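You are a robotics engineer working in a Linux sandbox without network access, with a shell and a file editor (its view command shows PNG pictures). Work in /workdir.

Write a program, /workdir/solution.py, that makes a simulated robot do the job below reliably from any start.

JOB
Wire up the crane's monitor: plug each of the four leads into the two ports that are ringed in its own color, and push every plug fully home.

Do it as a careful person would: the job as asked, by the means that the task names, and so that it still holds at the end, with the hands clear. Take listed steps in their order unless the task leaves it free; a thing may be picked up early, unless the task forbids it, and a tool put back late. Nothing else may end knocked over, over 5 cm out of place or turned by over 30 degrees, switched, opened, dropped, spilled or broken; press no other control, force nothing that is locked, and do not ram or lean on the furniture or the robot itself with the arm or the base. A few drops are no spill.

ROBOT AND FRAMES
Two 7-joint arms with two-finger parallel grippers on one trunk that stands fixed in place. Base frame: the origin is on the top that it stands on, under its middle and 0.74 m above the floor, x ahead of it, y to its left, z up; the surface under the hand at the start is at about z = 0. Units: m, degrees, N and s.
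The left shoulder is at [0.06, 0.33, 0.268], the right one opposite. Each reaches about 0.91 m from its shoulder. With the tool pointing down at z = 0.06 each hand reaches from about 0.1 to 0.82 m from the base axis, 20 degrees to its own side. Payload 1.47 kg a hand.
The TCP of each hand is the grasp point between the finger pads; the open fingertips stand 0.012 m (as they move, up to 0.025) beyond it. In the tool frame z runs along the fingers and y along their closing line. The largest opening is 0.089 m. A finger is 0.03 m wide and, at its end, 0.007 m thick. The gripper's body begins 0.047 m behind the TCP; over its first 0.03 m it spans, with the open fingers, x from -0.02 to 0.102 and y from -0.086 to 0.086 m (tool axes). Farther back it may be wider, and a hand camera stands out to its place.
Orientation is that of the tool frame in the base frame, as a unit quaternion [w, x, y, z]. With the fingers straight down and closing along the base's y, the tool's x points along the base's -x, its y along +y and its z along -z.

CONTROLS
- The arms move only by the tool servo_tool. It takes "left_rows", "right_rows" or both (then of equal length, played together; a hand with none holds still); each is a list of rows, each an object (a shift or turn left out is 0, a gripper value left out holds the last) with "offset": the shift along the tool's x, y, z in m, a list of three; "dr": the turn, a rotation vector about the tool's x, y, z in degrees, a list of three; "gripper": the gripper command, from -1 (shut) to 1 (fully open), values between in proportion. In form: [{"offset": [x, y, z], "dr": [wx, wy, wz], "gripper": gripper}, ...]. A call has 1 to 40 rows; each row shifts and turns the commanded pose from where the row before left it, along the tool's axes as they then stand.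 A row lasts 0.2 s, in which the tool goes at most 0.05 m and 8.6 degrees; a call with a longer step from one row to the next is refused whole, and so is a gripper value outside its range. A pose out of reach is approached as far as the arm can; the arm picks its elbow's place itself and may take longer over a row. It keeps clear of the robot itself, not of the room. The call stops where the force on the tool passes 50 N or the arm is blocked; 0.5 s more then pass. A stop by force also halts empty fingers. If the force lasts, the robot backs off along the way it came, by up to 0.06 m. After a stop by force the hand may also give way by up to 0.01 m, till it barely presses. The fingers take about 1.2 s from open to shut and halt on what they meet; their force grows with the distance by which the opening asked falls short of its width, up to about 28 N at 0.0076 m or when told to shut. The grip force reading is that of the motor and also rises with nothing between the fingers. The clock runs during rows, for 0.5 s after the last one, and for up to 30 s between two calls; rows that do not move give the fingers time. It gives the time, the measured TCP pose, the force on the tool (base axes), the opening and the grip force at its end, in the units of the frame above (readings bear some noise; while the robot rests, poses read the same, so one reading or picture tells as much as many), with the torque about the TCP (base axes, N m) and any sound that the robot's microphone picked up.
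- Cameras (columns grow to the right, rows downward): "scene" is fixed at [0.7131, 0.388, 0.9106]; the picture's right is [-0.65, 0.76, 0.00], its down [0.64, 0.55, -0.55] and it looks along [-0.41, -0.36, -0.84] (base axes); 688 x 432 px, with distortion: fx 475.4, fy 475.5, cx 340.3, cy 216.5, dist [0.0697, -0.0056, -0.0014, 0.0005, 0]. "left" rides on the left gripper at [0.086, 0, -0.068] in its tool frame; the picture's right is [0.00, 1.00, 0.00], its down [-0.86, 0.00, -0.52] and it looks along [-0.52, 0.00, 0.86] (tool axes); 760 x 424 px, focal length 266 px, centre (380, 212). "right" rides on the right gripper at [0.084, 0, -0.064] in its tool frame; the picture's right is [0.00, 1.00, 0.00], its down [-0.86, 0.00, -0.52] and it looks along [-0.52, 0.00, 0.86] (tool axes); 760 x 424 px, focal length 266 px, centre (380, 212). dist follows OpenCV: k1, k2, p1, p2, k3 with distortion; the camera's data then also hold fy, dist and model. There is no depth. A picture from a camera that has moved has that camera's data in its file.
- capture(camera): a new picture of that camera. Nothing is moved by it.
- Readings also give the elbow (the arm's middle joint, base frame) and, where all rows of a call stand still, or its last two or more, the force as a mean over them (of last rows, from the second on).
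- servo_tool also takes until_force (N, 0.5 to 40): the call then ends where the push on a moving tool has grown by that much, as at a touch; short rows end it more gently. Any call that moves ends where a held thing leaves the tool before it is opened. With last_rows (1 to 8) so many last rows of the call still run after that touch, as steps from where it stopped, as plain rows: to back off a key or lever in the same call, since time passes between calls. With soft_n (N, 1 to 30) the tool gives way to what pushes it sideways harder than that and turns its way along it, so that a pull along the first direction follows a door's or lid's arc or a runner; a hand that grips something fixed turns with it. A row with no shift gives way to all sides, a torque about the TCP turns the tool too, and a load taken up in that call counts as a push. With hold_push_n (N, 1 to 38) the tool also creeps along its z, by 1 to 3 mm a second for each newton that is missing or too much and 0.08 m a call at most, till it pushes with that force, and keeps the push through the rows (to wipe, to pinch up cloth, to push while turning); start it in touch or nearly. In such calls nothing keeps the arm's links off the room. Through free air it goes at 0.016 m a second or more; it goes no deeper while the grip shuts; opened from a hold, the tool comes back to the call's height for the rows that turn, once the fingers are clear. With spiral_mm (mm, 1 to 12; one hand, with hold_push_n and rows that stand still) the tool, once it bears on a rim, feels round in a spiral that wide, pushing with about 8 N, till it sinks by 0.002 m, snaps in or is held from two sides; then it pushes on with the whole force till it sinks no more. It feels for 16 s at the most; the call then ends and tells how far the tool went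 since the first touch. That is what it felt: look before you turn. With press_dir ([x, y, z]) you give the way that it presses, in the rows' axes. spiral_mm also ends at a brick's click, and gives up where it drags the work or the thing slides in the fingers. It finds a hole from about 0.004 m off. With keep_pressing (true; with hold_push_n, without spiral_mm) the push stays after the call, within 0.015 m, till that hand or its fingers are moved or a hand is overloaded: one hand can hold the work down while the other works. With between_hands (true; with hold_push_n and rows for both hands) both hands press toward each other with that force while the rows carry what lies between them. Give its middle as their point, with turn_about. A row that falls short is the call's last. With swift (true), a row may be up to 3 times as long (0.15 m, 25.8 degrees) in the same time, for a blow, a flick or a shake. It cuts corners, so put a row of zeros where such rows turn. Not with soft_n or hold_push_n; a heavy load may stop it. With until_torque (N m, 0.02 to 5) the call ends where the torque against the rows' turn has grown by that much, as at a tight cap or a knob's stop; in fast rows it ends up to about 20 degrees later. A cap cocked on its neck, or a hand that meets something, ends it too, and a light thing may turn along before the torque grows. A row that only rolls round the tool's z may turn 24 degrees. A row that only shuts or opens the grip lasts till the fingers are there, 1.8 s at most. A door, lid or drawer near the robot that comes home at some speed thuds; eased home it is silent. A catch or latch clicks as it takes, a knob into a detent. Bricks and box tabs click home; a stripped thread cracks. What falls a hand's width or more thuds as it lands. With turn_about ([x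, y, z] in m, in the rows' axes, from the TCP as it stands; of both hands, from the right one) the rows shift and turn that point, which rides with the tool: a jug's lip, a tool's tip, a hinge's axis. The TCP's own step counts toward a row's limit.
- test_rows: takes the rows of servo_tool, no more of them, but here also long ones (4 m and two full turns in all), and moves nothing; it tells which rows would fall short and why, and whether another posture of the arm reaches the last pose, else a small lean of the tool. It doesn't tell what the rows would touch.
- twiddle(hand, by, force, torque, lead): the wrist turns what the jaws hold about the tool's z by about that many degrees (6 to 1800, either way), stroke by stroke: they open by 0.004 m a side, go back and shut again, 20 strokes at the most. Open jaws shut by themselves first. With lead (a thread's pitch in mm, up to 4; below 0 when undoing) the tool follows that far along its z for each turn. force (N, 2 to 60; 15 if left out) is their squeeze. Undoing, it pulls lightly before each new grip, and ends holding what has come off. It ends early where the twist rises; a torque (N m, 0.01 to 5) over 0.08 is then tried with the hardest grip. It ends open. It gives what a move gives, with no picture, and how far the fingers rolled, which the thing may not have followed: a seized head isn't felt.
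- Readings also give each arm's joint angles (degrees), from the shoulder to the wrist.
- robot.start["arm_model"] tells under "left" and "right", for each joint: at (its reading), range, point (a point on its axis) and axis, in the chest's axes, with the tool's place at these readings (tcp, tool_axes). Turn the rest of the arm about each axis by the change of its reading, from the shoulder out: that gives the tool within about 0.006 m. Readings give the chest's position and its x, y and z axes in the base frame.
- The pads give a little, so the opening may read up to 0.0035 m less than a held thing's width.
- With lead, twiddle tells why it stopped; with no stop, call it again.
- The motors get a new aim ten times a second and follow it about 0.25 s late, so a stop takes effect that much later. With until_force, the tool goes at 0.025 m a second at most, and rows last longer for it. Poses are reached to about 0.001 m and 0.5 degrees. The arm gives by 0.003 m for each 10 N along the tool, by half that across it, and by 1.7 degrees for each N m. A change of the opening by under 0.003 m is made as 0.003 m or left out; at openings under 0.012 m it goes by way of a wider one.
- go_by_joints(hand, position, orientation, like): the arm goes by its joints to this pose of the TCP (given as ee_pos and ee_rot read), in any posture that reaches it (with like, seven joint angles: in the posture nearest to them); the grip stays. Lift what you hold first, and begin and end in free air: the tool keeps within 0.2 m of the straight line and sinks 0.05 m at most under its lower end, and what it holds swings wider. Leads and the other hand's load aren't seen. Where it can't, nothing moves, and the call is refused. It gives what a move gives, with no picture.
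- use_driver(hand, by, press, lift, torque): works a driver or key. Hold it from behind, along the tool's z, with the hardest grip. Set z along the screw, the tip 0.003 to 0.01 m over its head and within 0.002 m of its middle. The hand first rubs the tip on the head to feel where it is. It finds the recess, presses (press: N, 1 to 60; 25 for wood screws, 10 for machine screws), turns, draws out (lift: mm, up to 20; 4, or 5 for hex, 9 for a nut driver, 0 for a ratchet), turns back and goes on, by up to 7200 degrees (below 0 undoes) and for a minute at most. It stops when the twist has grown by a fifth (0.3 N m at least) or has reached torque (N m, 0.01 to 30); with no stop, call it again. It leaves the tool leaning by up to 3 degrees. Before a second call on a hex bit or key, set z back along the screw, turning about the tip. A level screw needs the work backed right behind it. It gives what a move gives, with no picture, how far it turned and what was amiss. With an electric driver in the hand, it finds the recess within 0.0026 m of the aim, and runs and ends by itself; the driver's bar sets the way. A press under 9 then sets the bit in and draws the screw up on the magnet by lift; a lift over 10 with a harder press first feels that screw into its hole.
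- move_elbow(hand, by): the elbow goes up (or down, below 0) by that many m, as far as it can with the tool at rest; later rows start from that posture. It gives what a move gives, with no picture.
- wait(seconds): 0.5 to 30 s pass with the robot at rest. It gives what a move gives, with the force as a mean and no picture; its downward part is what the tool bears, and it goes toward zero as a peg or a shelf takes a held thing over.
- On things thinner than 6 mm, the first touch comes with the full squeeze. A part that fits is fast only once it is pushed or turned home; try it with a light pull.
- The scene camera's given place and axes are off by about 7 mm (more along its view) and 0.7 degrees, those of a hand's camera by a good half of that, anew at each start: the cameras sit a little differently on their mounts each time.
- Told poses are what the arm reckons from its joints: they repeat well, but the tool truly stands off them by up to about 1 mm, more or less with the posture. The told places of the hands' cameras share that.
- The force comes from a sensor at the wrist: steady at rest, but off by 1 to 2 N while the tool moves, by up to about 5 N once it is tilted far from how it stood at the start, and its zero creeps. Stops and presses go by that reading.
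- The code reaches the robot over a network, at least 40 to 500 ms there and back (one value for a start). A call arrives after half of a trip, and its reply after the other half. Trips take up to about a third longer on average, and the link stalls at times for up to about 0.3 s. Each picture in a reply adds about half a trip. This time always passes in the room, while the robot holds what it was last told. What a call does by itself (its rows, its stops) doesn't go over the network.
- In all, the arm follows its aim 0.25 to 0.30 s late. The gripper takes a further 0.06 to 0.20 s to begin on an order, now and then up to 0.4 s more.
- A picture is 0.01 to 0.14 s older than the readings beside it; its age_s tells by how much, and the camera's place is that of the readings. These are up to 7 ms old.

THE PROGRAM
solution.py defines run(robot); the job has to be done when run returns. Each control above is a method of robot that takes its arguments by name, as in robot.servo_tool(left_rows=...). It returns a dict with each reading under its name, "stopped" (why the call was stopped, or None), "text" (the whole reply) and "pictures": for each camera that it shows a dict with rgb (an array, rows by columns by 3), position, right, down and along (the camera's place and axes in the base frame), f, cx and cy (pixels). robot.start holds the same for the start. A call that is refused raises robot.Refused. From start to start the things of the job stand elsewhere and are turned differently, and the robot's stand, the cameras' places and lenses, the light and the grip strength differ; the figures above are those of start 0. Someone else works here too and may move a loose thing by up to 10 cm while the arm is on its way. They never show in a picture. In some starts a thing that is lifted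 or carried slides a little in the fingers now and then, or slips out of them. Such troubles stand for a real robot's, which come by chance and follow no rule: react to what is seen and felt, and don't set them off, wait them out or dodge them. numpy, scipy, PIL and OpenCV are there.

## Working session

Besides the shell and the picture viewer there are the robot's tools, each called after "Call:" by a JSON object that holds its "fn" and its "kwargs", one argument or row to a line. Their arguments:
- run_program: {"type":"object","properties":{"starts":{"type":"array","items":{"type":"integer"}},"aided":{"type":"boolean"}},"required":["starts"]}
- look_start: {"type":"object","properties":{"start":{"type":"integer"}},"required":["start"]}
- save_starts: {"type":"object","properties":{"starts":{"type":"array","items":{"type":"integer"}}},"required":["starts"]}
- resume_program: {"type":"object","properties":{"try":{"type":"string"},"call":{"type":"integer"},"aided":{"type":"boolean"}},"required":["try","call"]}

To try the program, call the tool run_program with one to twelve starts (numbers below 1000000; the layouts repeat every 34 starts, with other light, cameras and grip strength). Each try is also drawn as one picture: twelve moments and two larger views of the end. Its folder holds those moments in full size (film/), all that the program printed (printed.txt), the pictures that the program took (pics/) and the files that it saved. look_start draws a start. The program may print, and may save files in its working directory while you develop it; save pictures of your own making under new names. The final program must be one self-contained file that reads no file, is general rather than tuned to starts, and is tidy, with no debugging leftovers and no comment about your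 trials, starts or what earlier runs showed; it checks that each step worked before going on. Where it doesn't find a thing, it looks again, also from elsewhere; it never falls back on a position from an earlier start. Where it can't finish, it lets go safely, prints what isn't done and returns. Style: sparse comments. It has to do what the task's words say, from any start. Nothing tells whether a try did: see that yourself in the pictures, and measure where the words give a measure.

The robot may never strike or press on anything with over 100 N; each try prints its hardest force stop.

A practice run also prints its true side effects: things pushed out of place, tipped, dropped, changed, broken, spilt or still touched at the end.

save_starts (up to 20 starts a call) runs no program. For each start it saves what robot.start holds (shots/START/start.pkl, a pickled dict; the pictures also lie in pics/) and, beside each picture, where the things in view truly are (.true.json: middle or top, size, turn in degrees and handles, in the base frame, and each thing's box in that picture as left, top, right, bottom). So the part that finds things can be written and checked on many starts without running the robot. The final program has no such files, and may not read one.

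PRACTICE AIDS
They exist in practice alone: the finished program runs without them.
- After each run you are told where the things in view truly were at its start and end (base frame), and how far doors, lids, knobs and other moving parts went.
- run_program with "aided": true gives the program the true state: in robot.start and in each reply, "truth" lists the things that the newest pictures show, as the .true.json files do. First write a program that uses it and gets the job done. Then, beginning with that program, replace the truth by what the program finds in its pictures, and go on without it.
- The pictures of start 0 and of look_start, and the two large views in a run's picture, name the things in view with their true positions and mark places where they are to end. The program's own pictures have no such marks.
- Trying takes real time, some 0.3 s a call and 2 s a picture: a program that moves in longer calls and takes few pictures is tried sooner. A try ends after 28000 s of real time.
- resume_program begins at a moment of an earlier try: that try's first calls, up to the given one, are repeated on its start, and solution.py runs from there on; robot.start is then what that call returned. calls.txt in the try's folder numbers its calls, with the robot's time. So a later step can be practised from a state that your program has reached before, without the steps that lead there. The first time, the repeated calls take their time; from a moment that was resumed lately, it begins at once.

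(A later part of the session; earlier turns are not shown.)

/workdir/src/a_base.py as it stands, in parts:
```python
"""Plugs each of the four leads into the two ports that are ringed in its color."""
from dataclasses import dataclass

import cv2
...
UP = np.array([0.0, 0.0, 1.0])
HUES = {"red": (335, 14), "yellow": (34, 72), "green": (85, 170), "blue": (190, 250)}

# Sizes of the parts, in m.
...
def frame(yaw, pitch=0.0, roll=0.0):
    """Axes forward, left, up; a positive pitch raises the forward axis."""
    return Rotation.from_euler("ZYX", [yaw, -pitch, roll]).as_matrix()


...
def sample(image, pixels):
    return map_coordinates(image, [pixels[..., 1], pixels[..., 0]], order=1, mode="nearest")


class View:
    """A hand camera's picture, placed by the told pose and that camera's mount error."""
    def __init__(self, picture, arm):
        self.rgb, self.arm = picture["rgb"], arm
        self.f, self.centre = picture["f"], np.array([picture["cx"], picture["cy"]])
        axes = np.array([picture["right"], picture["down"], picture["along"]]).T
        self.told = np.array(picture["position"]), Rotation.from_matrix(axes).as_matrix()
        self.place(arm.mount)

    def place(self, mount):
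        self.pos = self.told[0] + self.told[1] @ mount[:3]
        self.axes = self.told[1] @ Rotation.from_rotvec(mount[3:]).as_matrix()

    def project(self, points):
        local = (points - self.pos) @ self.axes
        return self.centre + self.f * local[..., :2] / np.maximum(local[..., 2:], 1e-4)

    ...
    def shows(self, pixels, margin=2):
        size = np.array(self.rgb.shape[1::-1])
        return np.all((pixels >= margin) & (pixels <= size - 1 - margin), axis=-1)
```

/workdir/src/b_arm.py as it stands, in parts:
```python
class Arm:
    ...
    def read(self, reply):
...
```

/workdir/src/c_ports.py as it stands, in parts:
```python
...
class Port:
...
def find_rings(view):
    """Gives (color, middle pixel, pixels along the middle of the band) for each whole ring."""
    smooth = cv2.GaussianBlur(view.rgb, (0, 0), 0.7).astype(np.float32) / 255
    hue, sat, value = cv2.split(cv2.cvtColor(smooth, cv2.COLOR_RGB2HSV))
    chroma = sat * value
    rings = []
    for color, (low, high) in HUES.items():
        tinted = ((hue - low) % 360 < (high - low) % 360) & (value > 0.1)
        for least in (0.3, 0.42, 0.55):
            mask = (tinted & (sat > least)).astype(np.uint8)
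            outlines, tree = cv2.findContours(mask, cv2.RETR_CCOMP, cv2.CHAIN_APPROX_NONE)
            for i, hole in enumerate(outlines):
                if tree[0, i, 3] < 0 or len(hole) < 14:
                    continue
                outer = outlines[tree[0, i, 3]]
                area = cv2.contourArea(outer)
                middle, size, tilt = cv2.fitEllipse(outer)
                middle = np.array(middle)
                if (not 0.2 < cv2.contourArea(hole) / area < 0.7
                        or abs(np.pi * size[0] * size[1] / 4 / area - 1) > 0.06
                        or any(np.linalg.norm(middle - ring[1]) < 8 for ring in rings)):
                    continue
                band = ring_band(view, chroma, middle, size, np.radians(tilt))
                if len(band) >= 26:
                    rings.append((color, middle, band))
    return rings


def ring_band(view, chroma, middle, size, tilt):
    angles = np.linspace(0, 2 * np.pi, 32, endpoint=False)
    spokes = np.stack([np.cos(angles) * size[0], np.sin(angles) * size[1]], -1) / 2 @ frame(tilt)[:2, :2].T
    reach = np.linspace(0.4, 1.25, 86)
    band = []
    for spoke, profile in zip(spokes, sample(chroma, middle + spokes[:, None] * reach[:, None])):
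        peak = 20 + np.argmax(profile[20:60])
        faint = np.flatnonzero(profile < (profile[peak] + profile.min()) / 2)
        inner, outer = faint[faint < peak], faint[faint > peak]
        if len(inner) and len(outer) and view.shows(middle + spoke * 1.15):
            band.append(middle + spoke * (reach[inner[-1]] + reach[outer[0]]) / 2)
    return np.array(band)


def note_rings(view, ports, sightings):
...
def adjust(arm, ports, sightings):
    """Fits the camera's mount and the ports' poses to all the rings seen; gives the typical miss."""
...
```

```bash
cd /workdir; cat > /tmp/a.py <<'EOF'
import pickle,glob,numpy as np
for f in sorted(glob.glob('/workdir/runs/00[67]_*/log.pkl')):
    print(f[14:-8])
    for e in pickle.load(open(f,'rb')):
        if e['tag']=='mount':
            print('  ',e['hand'][0],' '.join(f"{c[0]}({p[0]*1e3:.1f},{p[1]*1e3:.1f},{p[2]*1e3:.1f},{np.degrees(y):.1f})" for c,p,y in sorted(e['ports'],key=lambda a:a[1][1])))
EOF
python3 /tmp/a.py
```

```text
006_start0
   l g(450.4,-135.0,43.6,0.3) b(450.2,-75.0,43.6,-0.1) r(450.2,-15.0,43.6,0.4) b(450.2,105.0,43.6,0.1) y(450.1,165.1,43.7,-0.5) y(450.0,279.9,43.8,-0.3) r(450.1,349.8,43.7,-0.8)
   r g(451.3,-274.0,45.7,-0.1) g(451.5,-134.0,45.7,-0.1) b(451.6,-74.0,45.8,-0.0) r(451.7,-14.0,45.8,-0.2) b(451.9,106.2,45.7,0.1)
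006_start1
   l g(449.1,-35.5,43.8,0.3) b(449.1,24.4,43.8,-0.1) r(449.0,84.3,43.9,-0.1) b(449.3,204.4,43.7,-0.1) y(449.6,379.3,43.8,-0.2)
   r g(450.5,-177.1,45.3,-0.5) g(450.5,-37.3,45.3,-0.3) b(450.6,22.7,45.2,0.0) b(450.5,202.5,45.3,0.2)
006_start15
   l g(448.7,-275.5,44.8,-0.1) g(449.1,-135.6,44.7,0.1) b(449.4,-75.6,44.5,-0.4) r(449.6,-15.6,44.5,0.7) b(449.9,104.4,44.5,-0.3) y(450.0,164.5,44.5,-0.2) r(450.4,349.7,44.6,-1.4)
   r g(450.1,-273.5,46.0,0.1) g(449.9,-133.3,46.0,0.1) b(449.9,-73.4,46.0,0.1) r(450.0,-13.5,45.9,0.5) b(449.8,106.5,46.0,0.3)
006_start3
   l g(451.1,-274.0,41.7,0.5) g(450.7,-134.2,41.9,0.6) b(450.7,-74.4,41.8,0.1) r(450.5,-14.4,42.0,0.8) b(449.9,105.5,42.3,0.1) r(449.1,349.7,42.8,-0.9)
   r g(448.2,-275.7,45.0,0.4) g(448.5,-135.8,44.9,0.1) b(448.5,-75.8,44.9,-0.1) r(448.6,-15.9,44.9,-0.3) b(448.8,103.8,44.7,0.2)
007_start12
   l g(450.3,-134.7,42.9,-0.1) b(450.5,-74.7,42.8,-0.3) r(450.5,-14.7,42.9,0.3) b(450.5,105.3,43.2,-0.0) y(450.6,165.4,43.3,0.2) y(450.5,280.4,43.6,-0.3) r(450.5,350.3,43.7,-0.5)
   r g(448.3,-275.0,45.4,-0.2) g(448.3,-135.0,45.5,-0.2) b(448.4,-75.0,45.5,0.1) r(448.4,-14.9,45.5,-0.2) b(448.3,105.2,45.5,0.2)
007_start13
   l g(450.8,-174.2,44.6,0.2) g(451.2,-34.9,44.0,0.4) b(451.0,25.1,44.0,0.0) r(450.9,85.1,43.9,0.4) b(450.8,205.2,43.8,0.1) y(450.8,380.4,43.6,-0.3) r(451.0,450.7,43.3,-0.0)
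   r g(448.0,-175.7,45.5,-0.3) g(448.0,-35.9,45.6,-0.1) b(448.0,24.0,45.7,-0.0) r(448.1,83.9,45.6,-0.8) b(448.0,203.6,45.8,0.1)
007_start17
   l g(449.3,-135.9,43.5,0.1) b(449.5,-75.9,43.4,-0.2) r(449.7,-16.0,43.4,0.3) b(449.9,104.1,43.4,-0.2) r(450.3,349.3,43.5,-0.9)
   r g(450.2,-273.6,46.0,0.2) g(450.6,-133.9,45.7,-0.2) b(450.4,-73.8,45.8,0.1) r(450.4,-13.8,45.9,-0.1) b(450.2,106.0,45.9,0.2)
007_start19
   l g(450.0,-135.7,44.2,0.1) b(450.2,-75.8,44.0,-0.4) r(450.4,-15.5,44.0,0.2) b(450.4,104.5,44.1,-0.2) y(450.4,164.6,44.1,0.1)
   r g(449.1,-274.5,45.4,0.3) g(448.7,-134.1,45.8,-0.0) b(448.6,-74.1,45.9,0.1) r(448.6,-14.1,45.9,-0.4) b(448.5,105.9,46.2,0.1)
007_start2
   l g(449.0,-275.7,44.5,-0.0) g(449.4,-136.0,44.3,0.0) b(449.6,-76.1,44.2,-0.3) r(449.8,-16.1,44.2,0.2) b(450.1,104.0,44.1,-0.2) y(450.2,164.1,44.2,-0.2) y(450.4,279.2,44.3,-0.5) r(450.5,349.3,44.2,-0.5)
   r g(451.1,-275.2,45.9,-0.2) g(451.4,-135.4,45.9,-0.1) b(451.6,-75.4,45.9,-0.0) r(451.7,-15.4,45.9,-0.3) b(451.9,104.6,46.0,0.0)
007_start6
   l g(448.8,-326.5,44.6,-0.1) g(449.5,-186.7,44.4,-0.2) b(449.8,-126.8,44.3,-0.5) r(450.0,-66.7,44.3,0.2) b(450.4,53.4,44.4,-0.3) y(451.0,228.5,44.5,-0.5) r(451.2,298.7,44.5,-0.5)
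   r g(450.7,-323.3,46.1,0.1) g(450.5,-183.1,46.3,0.2) b(450.3,-123.1,46.4,0.3) r(450.3,-63.0,46.4,-0.1) b(450.0,56.9,46.6,0.2)
```

```bash
cd /workdir; cat > dev/logs.py <<'EOF'
import pickle,glob,numpy as np,cv2
def load(run):
    L=pickle.load(open(glob.glob(f'/workdir/runs/{run}/log.pkl')[0],'rb'))
    for e in L:
        if 'pic' in e: e['pic']['rgb']=cv2.imdecode(e['pic']['rgb'],1)
    return L
def grid(ims,cols,path='/tmp/m.png'):
    h=max(i.shape[0] for i in ims);w=max(i.shape[1] for i in ims)
    rows=(len(ims)+cols-1)//cols
    m=np.zeros((rows*h,cols*w,3),np.uint8)
    for k,i in enumerate(ims):
        if i.ndim==2: i=np.dstack([i]*3)
        m[(k//cols)*h:(k//cols)*h+i.shape[0],(k%cols)*w:(k%cols)*w+i.shape[1]]=i
    cv2.imwrite(path,m[...,::-1])
EOF
cat > /tmp/a.py <<'EOF'
import sys; sys.path.insert(0,'/workdir/dev')
from logs import *
ims=[]
for run in ['007_start17','007_start19','006_start3','006_start1']:
    L=[e for e in load(run) if e['hand']=='left']
    ims.append([e for e in L if e['tag']=='cal'][6]['pic']['rgb'])
    ims.append([e for e in L if e['tag']=='table'][0]['pic']['rgb'])
grid(ims,2)
EOF
python3 /tmp/a.py
```

```text
(no output)
```

View /tmp/m.png

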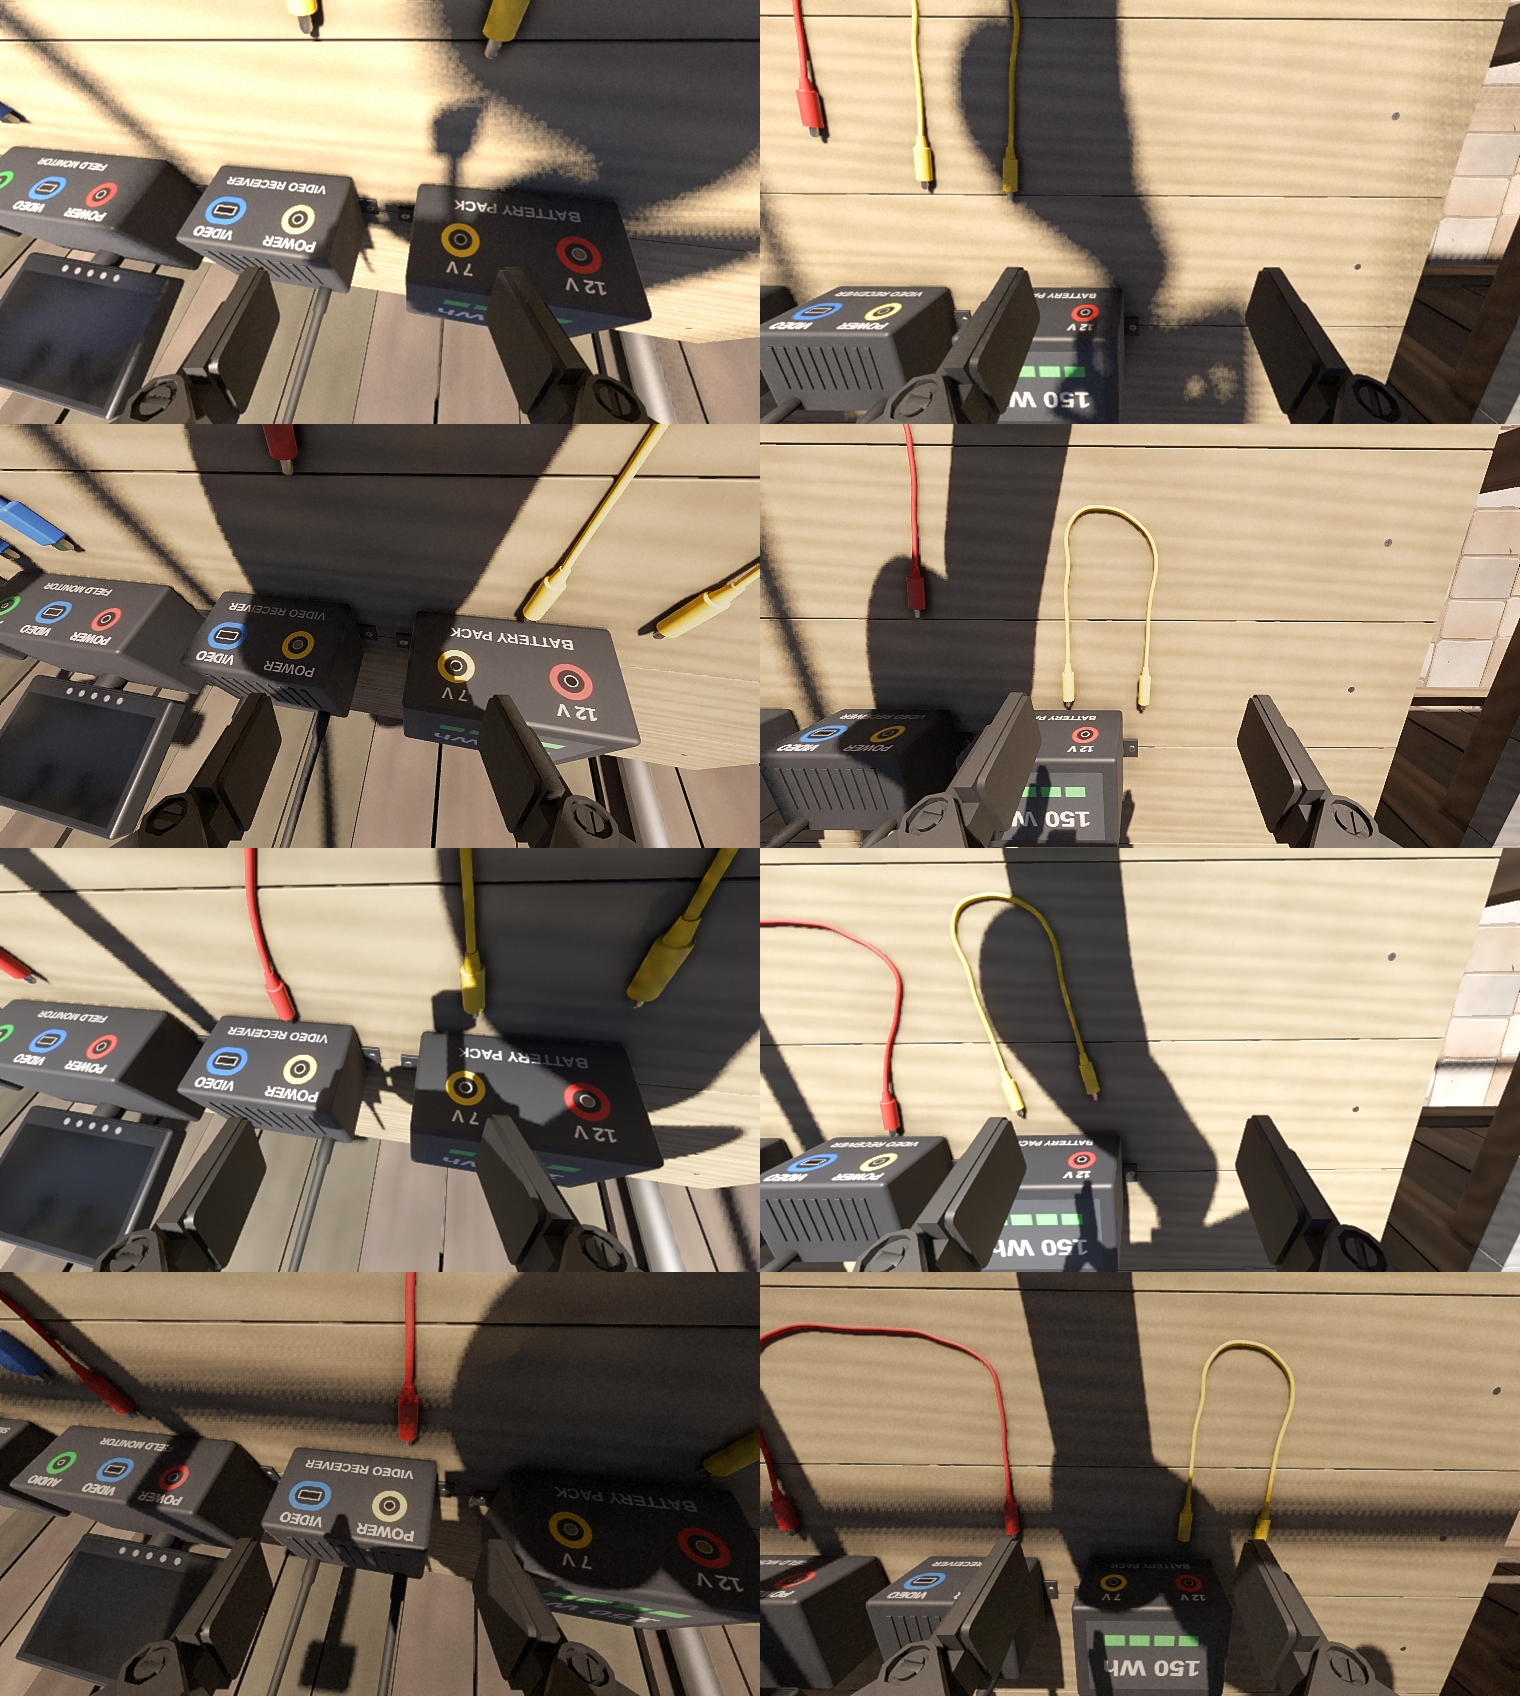

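```bash
cd /workdir; python3 -c "import matplotlib; print(matplotlib.__version__)"; cat > dev/env.py <<'EOF'
import sys,glob,types,os
sys.path.insert(0,'/workdir/dev')
from logs import *
src=''.join(open(f).read() for f in sorted(glob.glob('/workdir/src/[a-y]_*.py')))
open('/tmp/sol_mod.py','w').write(src)
sys.path.insert(0,'/tmp')
from sol_mod import *
import sol_mod
RUNS=[os.path.basename(os.path.dirname(f)) for f in sorted(glob.glob('/workdir/runs/00[67]_*/log.pkl'))]
def views(run,tags=None):
    L=load(run)
    arms={e['hand']:types.SimpleNamespace(name=e['hand'],side=1 if e['hand']=='left' else -1,mount=e['mount'],ports=[Port(*p) for p in e['ports']]) for e in L if e['tag']=='mount'}
    out=[]
    for e in L:
        if 'pic' in e and (tags is None or e['tag'] in tags):
            a=arms[e['hand']]; a.pos,a.axes,a.width=e['pos'],e['axes'],e['width']
            v=View(e['pic'],a); v.e=e; out.append(v)
    return out
EOF
cat > /tmp/a.py <<'EOF'
import sys; sys.path.insert(0,'/workdir/dev')
from env import *
ims=[]
for run in RUNS:
    S=300
    im1=np.full((S,S,3),255,np.uint8); im2=im1.copy()
    for v in views(run,('table','hover')):
        if v.e['hand']!='left': continue
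        def plot(px,col):
            px=px.astype(float); L=px[:,:2].mean(1)
            for im,y in((im1,(L-px[:,2])*1.8+30),(im2,(px[:,1]-px[:,0])*3+220)):
                im[np.clip(S-1-y,0,S-1).astype(int),(L*S/256).astype(int)]=col
        P=np.random.rand(1500,3)*[0.15,0.4,0]+[0.28,v.pos[1]-0.2,0]
        uv=v.project(P); uv=uv[v.shows(uv)&(uv[:,1]<245)].astype(int)
        sm=cv2.GaussianBlur(v.rgb,(0,0),0.8)
        plot(sm[uv[:,1],uv[:,0]],(0,0,0))
        for t in v.e['truth']:
            if t['name']=='yellow plug':
                yaw=np.radians(t['yaw']+90)
                P=np.array(t['centre'])+((np.random.rand(150,3)-0.5)*[0.02,0.006,0.004])@frame(yaw).T
                uv=v.project(P); uv=uv[v.shows(uv)&(uv[:,1]<260)].astype(int)
                plot(sm[uv[:,1],uv[:,0]],(255,0,0))
    cv2.putText(im1,run,(5,15),0,0.5,(0,0,255)); cv2.rectangle(im1,(0,0),(S,S),(0,0,255)); cv2.rectangle(im2,(0,0),(S,S),(0,0,255))
    ims.append(np.vstack([im1,im2]))
grid(ims,5)
EOF
python3 /tmp/a.py
```

```text
Traceback (most recent call last):
  File "<string>", line 1, in <module>
    import matplotlib; print(matplotlib.__version__)
    ^^^^^^^^^^^^^^^^^
ModuleNotFoundError: No module named 'matplotlib'
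```

View /tmp/m.png

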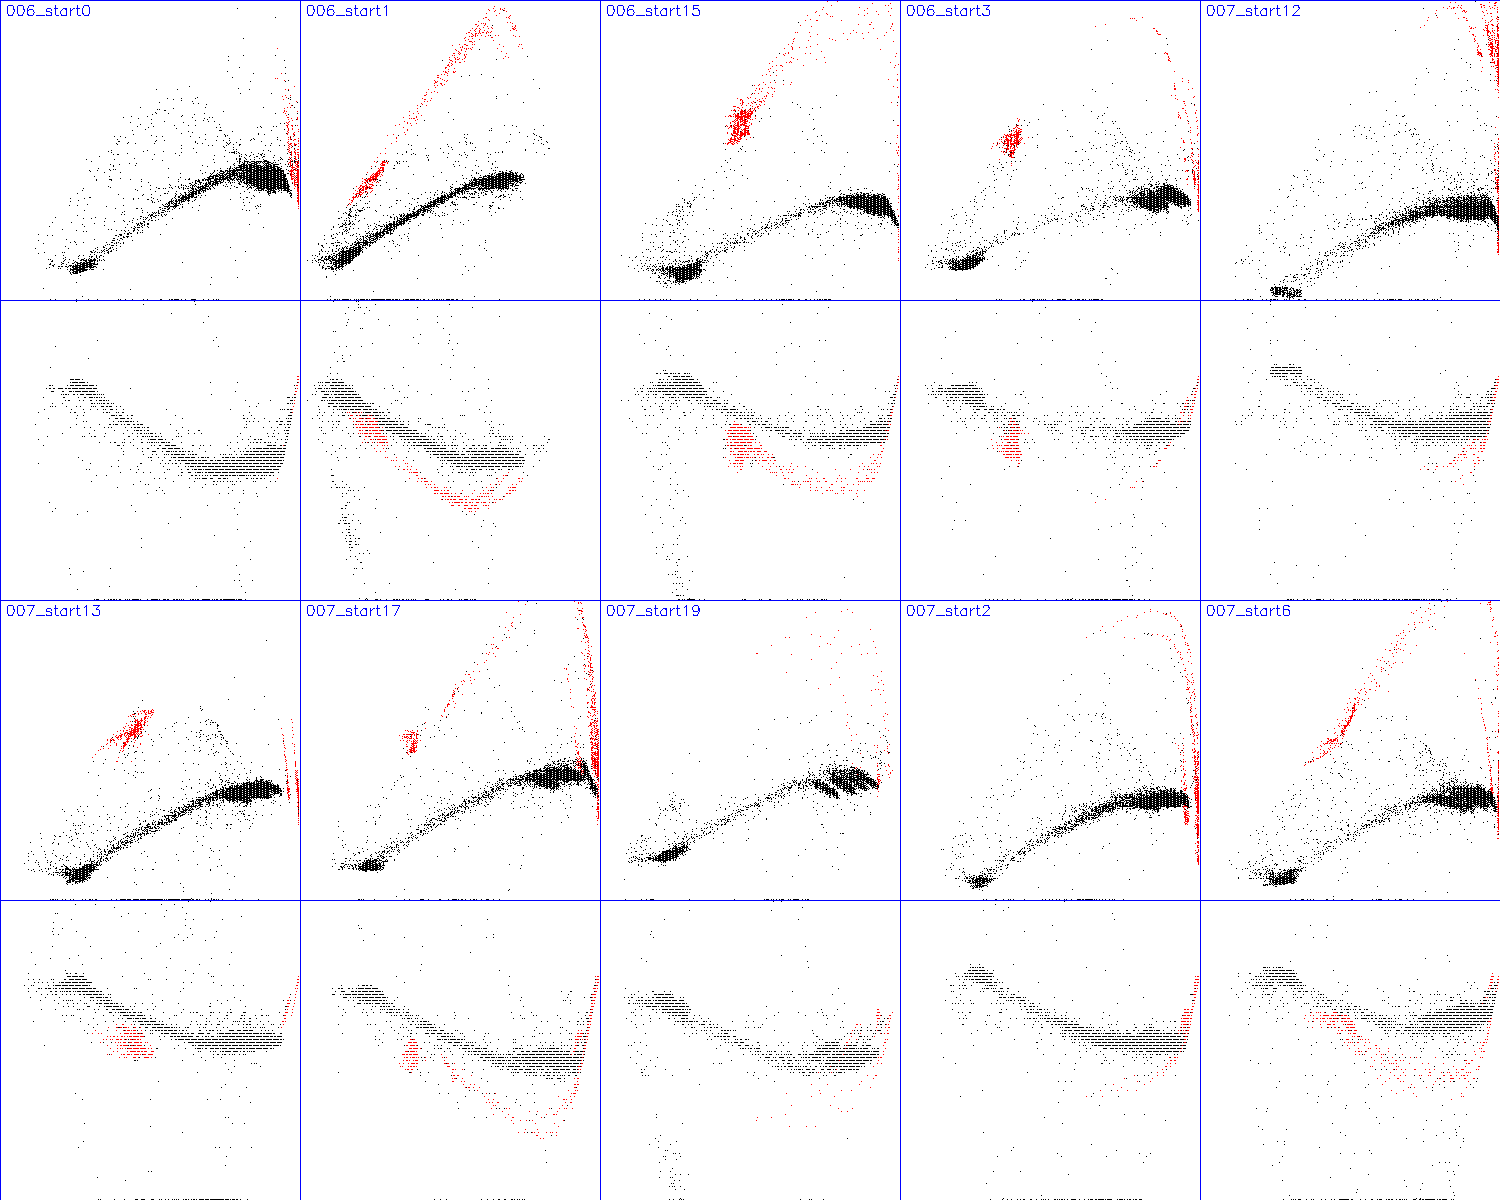

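```bash
cd /workdir; cat > /tmp/a.py <<'EOF'
import sys; sys.path.insert(0,'/workdir/dev')
from env import *
def expand(rgb):
    sm=cv2.GaussianBlur(rgb.astype(np.float32),(0,0),0.8)
    W=np.percentile(cv2.GaussianBlur(sm.max(2),(0,0),1.5),99.99)
    return np.log((sm+12)/(np.maximum(W-sm,0)+10)),W
ims=[]
for run,tag,k in [('007_start19','table',0),('006_start0','table',0),('007_start2','table',0),('007_start17','table',1),('006_start1','table',0),('007_start19','cal',6),('006_start3','cal',6),('007_start13','hover',-1)]:
    v=[v for v in views(run,(tag,)) if v.e['hand']=='left'][k]
    e,W=expand(v.rgb); y=(e[...,1]+e[...,0])/2-e[...,2]; y2=e[...,1]-e[...,2]
    print(run,W,np.percentile(y2[:250],[20,50,80,95]).round(2))
    f=lambda a: np.clip(a*100+20,0,255).astype(np.uint8)
    ims+= [v.rgb[:330,100:620],f(y2)[:330,100:620]]
grid(ims,4); im=cv2.imread('/tmp/m.png'); cv2.imwrite('/tmp/m.png',cv2.resize(im,None,fx=0.8,fy=0.8,interpolation=cv2.INTER_AREA))
EOF
python3 /tmp/a.py
```

```text
007_start19 243.89215 [0.3  0.63 0.65 0.68]
006_start0 254.7727 [0.31 0.59 0.64 0.68]
007_start2 254.55473 [0.21 0.51 0.58 0.63]
007_start17 254.92928 [0.23 1.02 1.31 1.64]
006_start1 207.73082 [0.25 0.69 0.73 0.78]
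007_start19 231.8901 [0.07 0.15 0.65 0.69]
006_start3 250.90732 [-0.01  0.08  0.62  0.67]
007_start13 251.18237 [-0.04 -0.    0.65  0.74]
```

View /tmp/m.png

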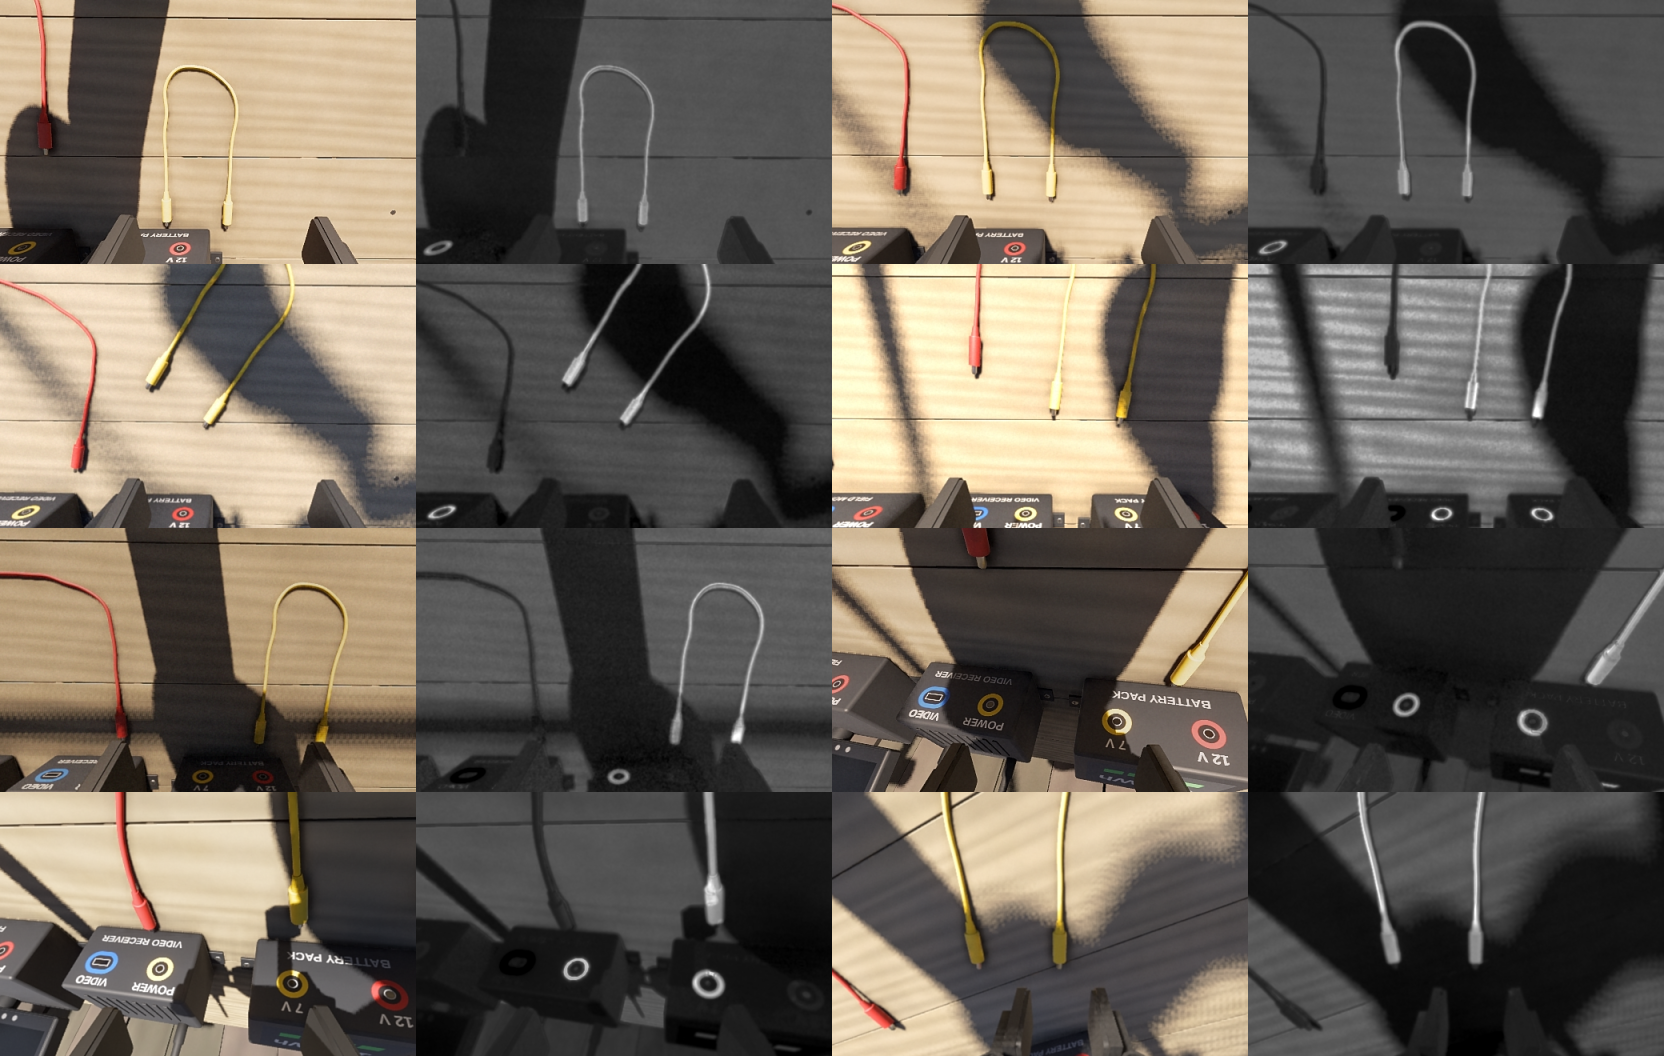

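```bash
cd /workdir; cat > /tmp/a.py <<'EOF'
import sys; sys.path.insert(0,'/workdir/dev')
from env import *
def expand(sm,W): return np.log((sm+12)/(np.maximum(W-sm,0)+10))
def feats(e):
    r,g,b=np.moveaxis(e,-1,0)
    return dict(red=r-np.maximum(g,b),yellow=np.minimum(r,g)-b,green=g-np.maximum(r,b),blue=b-(r+g)/2)
for run in RUNS:
  for hand in('left','right'):
    acc={c:[] for c in HUES}; tab={c:[] for c in HUES}; Ws=[]
    for v in views(run,('table','hover','low')):
        if v.e['hand']!=hand: continue
        sm=cv2.GaussianBlur(v.rgb.astype(np.float32),(0,0),0.8)
        W=np.percentile(cv2.GaussianBlur(sm.max(2),(0,0),1.5),99.99)
        px=sm[:240:4,::4].reshape(-1,3); px=px[px[:,1]>0.55*W]
        while len(px)>500 and W<340:
            y=feats(expand(px,W))['yellow']; q=np.quantile(px[:,2],[0.03,0.25,0.75])
            if np.median(y[px[:,2]>=q[2]])<np.median(y[(px[:,2]>=q[0])&(px[:,2]<=q[1])])+0.08: break
            W+=5
        Ws.append(int(W))
        F=feats(expand(sm,W))
        for c in HUES: tab[c].append(np.percentile(F[c][:240,100:660],[50,85]))
        for t in v.e['truth']:
            if 'plug' in t['name']:
                c=t['name'].split()[0]; yaw=np.radians(t['yaw']+90)
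                P=np.array(t['centre'])+((np.random.rand(150,3)-0.5)*[0.02,0.006,0.004])@frame(yaw).T
                uv=v.project(P)
                if np.all(v.shows(uv)&(uv[:,1]<245)&(abs(uv[:,0]-380)<250)): acc[c].append(np.median(sample(F[c],uv))-tab[c][-1][1]*(c in('red','yellow')))
    print(run[4:],hand[0],'W',min(Ws),max(Ws),' | '.join(f"{c[0]} t{np.min(tab[c],0)[1]:.2f},{np.max(tab[c],0)[1]:.2f}"+(f" p{min(acc[c]):.2f},{np.median(acc[c]):.2f}" if acc[c] else '') for c in HUES))
EOF
python3 /tmp/a.py
```

```text
start0 l W 254 309 r t0.45,0.66 p1.61,1.94 | y t0.53,0.64 p0.10,0.42 | g t-0.44,-0.05 p1.58,1.58 | b t-0.73,-0.04 p1.59,1.60
start0 r W 251 314 r t0.23,0.76 p0.72,1.72 | y t0.52,1.46 | g t-0.41,0.02 p0.51,0.94 | b t-0.74,0.03 p1.22,1.63
start1 l W 202 232 r t0.56,0.80 p0.72,0.83 | y t0.63,0.74 p0.55,0.63 | g t-0.30,-0.11 | b t-0.41,-0.13 p1.24,1.35
start1 r W 254 274 r t0.26,0.31 p0.79,0.82 | y t0.52,0.63 | g t-0.25,-0.06 | b t-0.61,-0.08 p1.81,2.09
start15 l W 253 289 r t0.35,0.46 p0.79,1.22 | y t0.43,0.52 p0.47,0.74 | g t-0.09,-0.05 p1.11,1.14 | b t-0.01,0.09
start15 r W 247 299 r t0.27,0.42 p0.83,1.70 | y t0.42,0.52 p0.86,0.86 | g t-0.18,-0.03 p0.74,1.16 | b t-0.27,0.03 p1.62,1.62
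start3 l W 247 269 r t0.35,0.53 p2.44,2.44 | y t0.52,0.67 p0.41,0.59 | g t-0.17,-0.03 p1.80,1.80 | b t-0.19,0.03 p2.07,2.16
start3 r W 254 299 r t0.30,0.77 p1.37,1.59 | y t0.59,1.63 | g t-0.06,0.01 p0.57,1.84 | b t-0.75,-0.01 p1.24,1.79
start12 l W 269 344 r t0.21,0.40 p0.65,1.28 | y t0.34,0.64 p-0.15,1.25 | g t-0.21,-0.00 p1.32,1.32 | b t-0.39,0.17 p1.20,1.20
start12 r W 269 314 r t0.27,0.58 p0.46,0.96 | y t0.40,0.77 | g t-0.22,-0.00 p0.50,0.74 | b t-0.50,0.15 p1.39,1.49
start13 l W 241 323 r t0.24,0.61 p1.71,2.43 | y t0.38,0.66 p0.58,0.67 | g t-0.33,-0.04 p0.68,0.68 | b t-0.43,0.07 p2.13,2.23
start13 r W 243 286 r t0.30,0.48 p1.90,2.07 | y t0.45,0.63 | g t-0.29,-0.05 p0.51,0.61 | b t-0.35,0.01 p1.84,2.01
start17 l W 252 314 r t0.40,0.71 p0.93,1.56 | y t0.58,0.67 p-0.05,0.49 | g t-0.51,-0.08 | b t-0.85,-0.02 p1.73,1.73
start17 r W 259 309 r t0.30,0.68 p0.98,1.32 | y t0.63,1.32 p0.77,0.77 | g t-0.17,0.00 p0.50,1.12 | b t-0.82,-0.02 p1.29,1.46
start19 l W 227 254 r t0.70,0.91 p0.47,0.52 | y t0.66,0.75 | g t-0.17,-0.14 p1.73,1.79 | b t-0.19,-0.14 p1.82,1.93
start19 r W 269 314 r t0.45,0.81 p0.86,1.22 | y t0.61,0.84 | g t-0.25,-0.08 p0.98,1.30 | b t-0.71,-0.19 p1.01,1.21
start2 l W 254 299 r t0.36,0.52 p1.51,1.61 | y t0.41,0.53 p0.32,0.50 | g t-0.28,-0.06 | b t-0.46,0.10 p1.38,1.42
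start2 r W 232 279 r t0.12,0.17 p1.75,1.82 | y t0.37,0.50 | g t-0.12,-0.07 p0.45,0.81 | b t-0.48,0.23 p1.60,1.99
start6 l W 254 299 r t0.24,0.31 p0.88,1.06 | y t0.56,0.68 p-0.08,0.49 | g t-0.13,-0.05 | b t-0.71,0.10 p1.57,1.58
start6 r W 233 269 r t0.29,0.42 p1.17,1.58 | y t0.56,0.70 p1.12,1.12 | g t-0.28,-0.04 p0.52,0.52 | b t-0.59,0.11 p2.11,2.68
```

```bash
cd /workdir; cat > /tmp/a.py <<'EOF'
import sys; sys.path.insert(0,'/workdir/dev')
from env import *
def expand(sm,W): return np.log((sm+12)/(np.maximum(W-sm,0)+10))
def feats(e):
    r,g,b=np.moveaxis(e,-1,0)
    return dict(red=r-np.maximum(g,b),yellow=np.minimum(r,g)-b,green=g-np.maximum(r,b),blue=b-(r+g)/2)
out=[]
for run in RUNS:
    for v in views(run,('table','hover','low')):
        sm=cv2.GaussianBlur(v.rgb.astype(np.float32),(0,0),0.8)
        W=np.percentile(cv2.GaussianBlur(sm.max(2),(0,0),1.5),99.99)
        px=sm[:240:4,::4].reshape(-1,3); px=px[px[:,1]>0.55*W]
        while len(px)>500 and W<340:
            y=feats(expand(px,W))['yellow']; q=np.quantile(px[:,2],[0.03,0.25,0.75])
            if np.median(y[px[:,2]>=q[2]])<np.median(y[(px[:,2]>=q[0])&(px[:,2]<=q[1])])+0.08: break
            W+=5
        F=feats(expand(sm,W))['yellow']; base=np.percentile(F[:240,100:660],85)
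        for t in v.e['truth']:
            if t['name']=='yellow plug':
                yaw=np.radians(t['yaw']+90)
                P=np.array(t['centre'])+((np.random.rand(150,3)-0.5)*[0.02,0.006,0.004])@frame(yaw).T
                uv=v.project(P)
                if np.all(v.shows(uv)&(uv[:,1]<300)&(abs(uv[:,0]-380)<250)):
                    c=uv.mean(0)
                    if c[1]>245 and abs(c[0]-380)>20: continue
                    cr=lambda a: cv2.resize(cv2.getRectSubPix(a,(90,110),(float(c[0]),float(c[1]-10))),None,fx=2,fy=2,interpolation=cv2.INTER_CUBIC)
                    a=cr(v.rgb); cv2.putText(a,f"{run[9:]} {v.e['tag']} {int(W)}",(2,12),0,0.45,(255,0,0))
                    out.append((np.median(sample(F,uv))-base,a,cr(np.clip((F-base)*200+100,0,255).astype(np.uint8))))
out.sort(key=lambda a:a[0]); print(len(out),np.round([o[0] for o in out[:24]],2))
grid([o[1] for o in out[:8]]+[o[2] for o in out[:8]]+[o[1] for o in out[8:16]]+[o[2] for o in out[8:16]],8)
EOF
python3 /tmp/a.py
```

```text
96 [-0.15 -0.07 -0.07 -0.06  0.05  0.06  0.11  0.2   0.21  0.22  0.26  0.27
  0.28  0.3   0.31  0.33  0.37  0.41  0.43  0.45  0.46  0.47  0.47  0.47]
```

View /tmp/m.png

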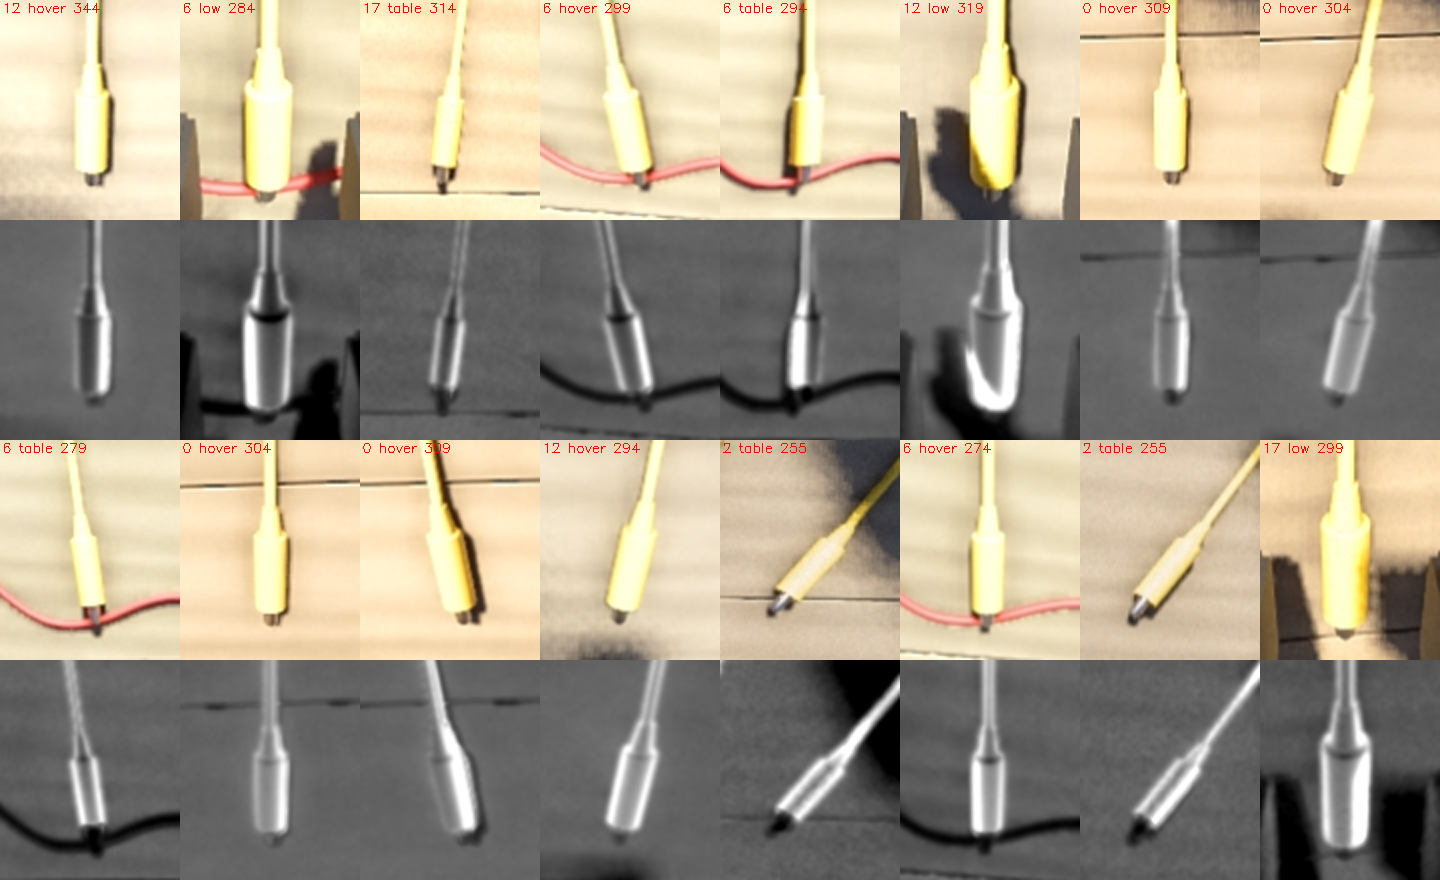

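```bash
cd /workdir; python3 - <<'EOF'
import re
s=open('src/a_base.py').read()
s=s.replace('''from dataclasses import dataclass
''','''from dataclasses import dataclass, field, replace
from functools import cached_property
''')
s=s.replace('''HUES = {"red": (335, 14), "yellow": (34, 72), "green": (85, 170), "blue": (190, 250)}
''','''COLORS = ("red", "yellow", "green", "blue")
''')
s=s.replace('''        self.place(arm.mount)
''','''        self.hand = arm.pos, arm.axes, arm.width
        self.place(arm.mount)
''')
s+='''
    @cached_property
    def tints(self):
        """Per color, a log ratio of channels with the tone curve undone: alike in sun and shade."""
        smooth = cv2.GaussianBlur(self.rgb.astype(np.float32), (0, 0), 0.8)
        white = max(np.percentile(cv2.GaussianBlur(smooth.max(2), (0, 0), 1.5), 99.99), 190)
        r, g, b = cv2.split(np.log((smooth + 12) / (np.maximum(white - smooth, 0) + 10)).astype(np.float32))
        return {"red": r - np.maximum(g, b), "yellow": np.minimum(r, g) - b,
                "green": g - np.maximum(r, b), "blue": b - (r + g) / 2}

    @cached_property
    def paints(self):
        """Per color, about 0 on the bare top and 1 or more on a lead of that color."""
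        smooth = cv2.GaussianBlur(self.rgb, (0, 0), 0.8)
        lit = smooth[..., 1] > 0.55 * smooth[..., 1].max()
        paints = {"green": (self.tints["green"] - 0.05) / 0.6, "blue": (self.tints["blue"] - 0.3) / 0.8}
        for color, weak, full in (("red", 1, 0.7), ("yellow", 2, 0.4)):
            level, tint = smooth[..., weak][lit] // 6, self.tints[color][lit]
            common = np.flatnonzero(np.bincount(level, minlength=1) > 3000)
            base = 0.55
            if len(common):
                wood = np.maximum.accumulate([np.percentile(tint[level == k], 75) for k in common])
                base = np.interp(smooth[..., weak], np.r_[common[0] * 6 - 30, common * 6 + 3],
                                 np.r_[np.clip(wood[0], 0.4, 0.7), wood])
            paints[color] = (self.tints[color] - base) / full
        return {color: np.clip(paint, 0, 1.5).astype(np.float32) for color, paint in paints.items()}
'''
open('src/a_base.py','w').write(s)
s=open('src/c_ports.py').read()
a=s.index('    smooth = cv2.Gauss'); b=s.index('            outlines, tree')
s=s[:a]+'''    rings = []
    for color, tint in view.tints.items():
        for least in (0.7, 0.5, 0.95, 0.35, 1.25):
            mask = (tint > least).astype(np.uint8)
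'''+s[b:]
s=s.replace('band = ring_band(view, chroma,','band = ring_band(view, tint,').replace('def ring_band(view, chroma,','def ring_band(view, tint,').replace('sample(chroma,','sample(tint,')
open('src/c_ports.py','w').write(s)
EOF
cat > /tmp/a.py <<'EOF'
import sys; sys.path.insert(0,'/workdir/dev')
from env import *
out=[]
for run in RUNS:
    for v in views(run,('table','hover','low')):
        F=v.paints['yellow']
        for t in v.e['truth']:
            if t['name']=='yellow plug':
                yaw=np.radians(t['yaw']+90)
                P=np.array(t['centre'])+((np.random.rand(150,3)-0.5)*[0.02,0.006,0.004])@frame(yaw).T
                uv=v.project(P)
                if np.all(v.shows(uv)&(uv[:,1]<300)&(abs(uv[:,0]-380)<250)):
                    c=uv.mean(0)
                    if c[1]>245 and abs(c[0]-380)>20: continue
                    cr=lambda a: cv2.resize(cv2.getRectSubPix(a,(90,90),(float(c[0]),float(c[1]-10))),None,fx=2,fy=2,interpolation=cv2.INTER_CUBIC)
                    a=cr(v.rgb); cv2.putText(a,f"{run[9:]} {v.e['tag']}",(2,12),0,0.45,(255,0,0))
                    out.append((np.median(sample(F,uv)),a,cr(np.clip(F*200,0,255).astype(np.uint8))))
out.sort(key=lambda a:a[0]); print(len(out),np.round([o[0] for o in out[:24]],2))
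grid([o[1] for o in out[:8]]+[o[2] for o in out[:8]],8)
for run in RUNS:
    V=views(run,('over','cal'))
    for hand in('left','right'):
        vs=[v for v in V if v.e['hand']==hand]; arm=vs[0].arm; arm.mount=np.zeros(6)
        ports=[];sight=[]
        for v in vs: v.place(arm.mount); note_rings(v,ports,sight)
        cnt=[sum(q is p for _,q,_ in sight) for p in ports]
        junk=[(p.color,p.pos.round(2).tolist(),c) for p,c in zip(ports,cnt) if abs(p.pos[0]-0.45)>0.03]
        ports=[p for p,c in zip(ports,cnt) if c>=3]; sight=[t for t in sight if t[1] in ports]
        m=adjust(arm,ports,sight); P=np.array([[*p.pos*1000,np.degrees(p.yaw)] for p in ports])
        print(run[4:],hand[0],round(m,2),''.join(f"{p.color[0]}{sum(q is p for _,q,_ in sight)} " for p in sorted(ports,key=lambda p:p.pos[1])),'x',P[:,0].mean().round(1),'z',P[:,2].mean().round(1),'yaw',abs(P[:,3]).max().round(1),junk)
EOF
python3 /tmp/a.py
```

```text
97 [0.   0.   0.   0.24 0.74 0.9  1.08 1.1  1.4  1.41 1.44 1.44 1.44 1.47
 1.47 1.5  1.5  1.5  1.5  1.5  1.5  1.5  1.5  1.5 ]
start0 l 0.12 g4 g5 b7 r9 b11 y8 r4 y6 r7  x 450.0 z 43.8 yaw 0.5 []
start0 r 0.13 g8 g10 b10 r11 b7 y6 y4 r3  x 451.7 z 45.8 yaw 0.4 []
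start1 l 0.13 g4 g7 b8 r10 b10 r10 r3 r3  x 449.3 z 43.9 yaw 2.0 []
start1 r 0.12 g10 g11 b9 r9 b5 y3  x 450.4 z 45.3 yaw 0.6 []
start15 l 0.13 g4 g5 b7 r9 b10 y10 y9 r6  x 449.6 z 44.5 yaw 0.5 [('blue', [0.56, 0.32, 0.04], 1)]
start15 r 0.13 g7 g9 b10 r10 b6 y6  x 449.6 z 45.8 yaw 1.1 []
start3 l 0.22 g4 g5 b6 r9 b10 y10 y9 r6  x 450.2 z 42.2 yaw 0.4 []
start3 r 0.12 g6 g10 b10 r10 b6 y5 y4  x 448.6 z 44.9 yaw 0.2 []
start12 l 0.15 g5 b7 r9 b11 r6 y4 y6 r4 r7  x 450.5 z 43.3 yaw 0.6 []
start12 r 0.11 g7 g9 b10 r10 b6 y5 y3  x 448.3 z 45.4 yaw 0.5 []
start13 l 0.17 g8 b8 r9 b10 y9 y6 r4  x 450.9 z 43.6 yaw 1.4 []
start13 r 0.18 g10 g11 b11 r10 b6 y3  x 448.0 z 45.6 yaw 0.8 []
start17 l 0.12 g4 g5 b6 r9 b10 y9 r5 y5 r6  x 449.9 z 43.5 yaw 0.8 []
start17 r 0.13 g6 g9 b10 r10 b6 y6 y4  x 450.3 z 45.8 yaw 0.6 []
start19 l 0.15 g4 g4 b7 r9 b10 r8 r7 r7  x 450.4 z 44.2 yaw 1.0 []
start19 r 0.16 g7 g10 b10 r10 b6 y3 r3  x 448.5 z 46.0 yaw 0.4 []
start2 l 0.13 g4 g5 b7 r9 b11 r6 y4 r10 r6  x 449.9 z 44.3 yaw 0.6 []
start2 r 0.13 g7 g11 b10 r10 b6 y3 y3  x 451.7 z 45.9 yaw 0.8 []
start6 l 0.18 g4 g6 b6 r9 b11 y10 y7 r6  x 450.2 z 44.5 yaw 1.3 []
start6 r 0.13 g6 g9 b10 r10 b7 y6 y4 r3  x 450.2 z 46.3 yaw 1.1 []
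```

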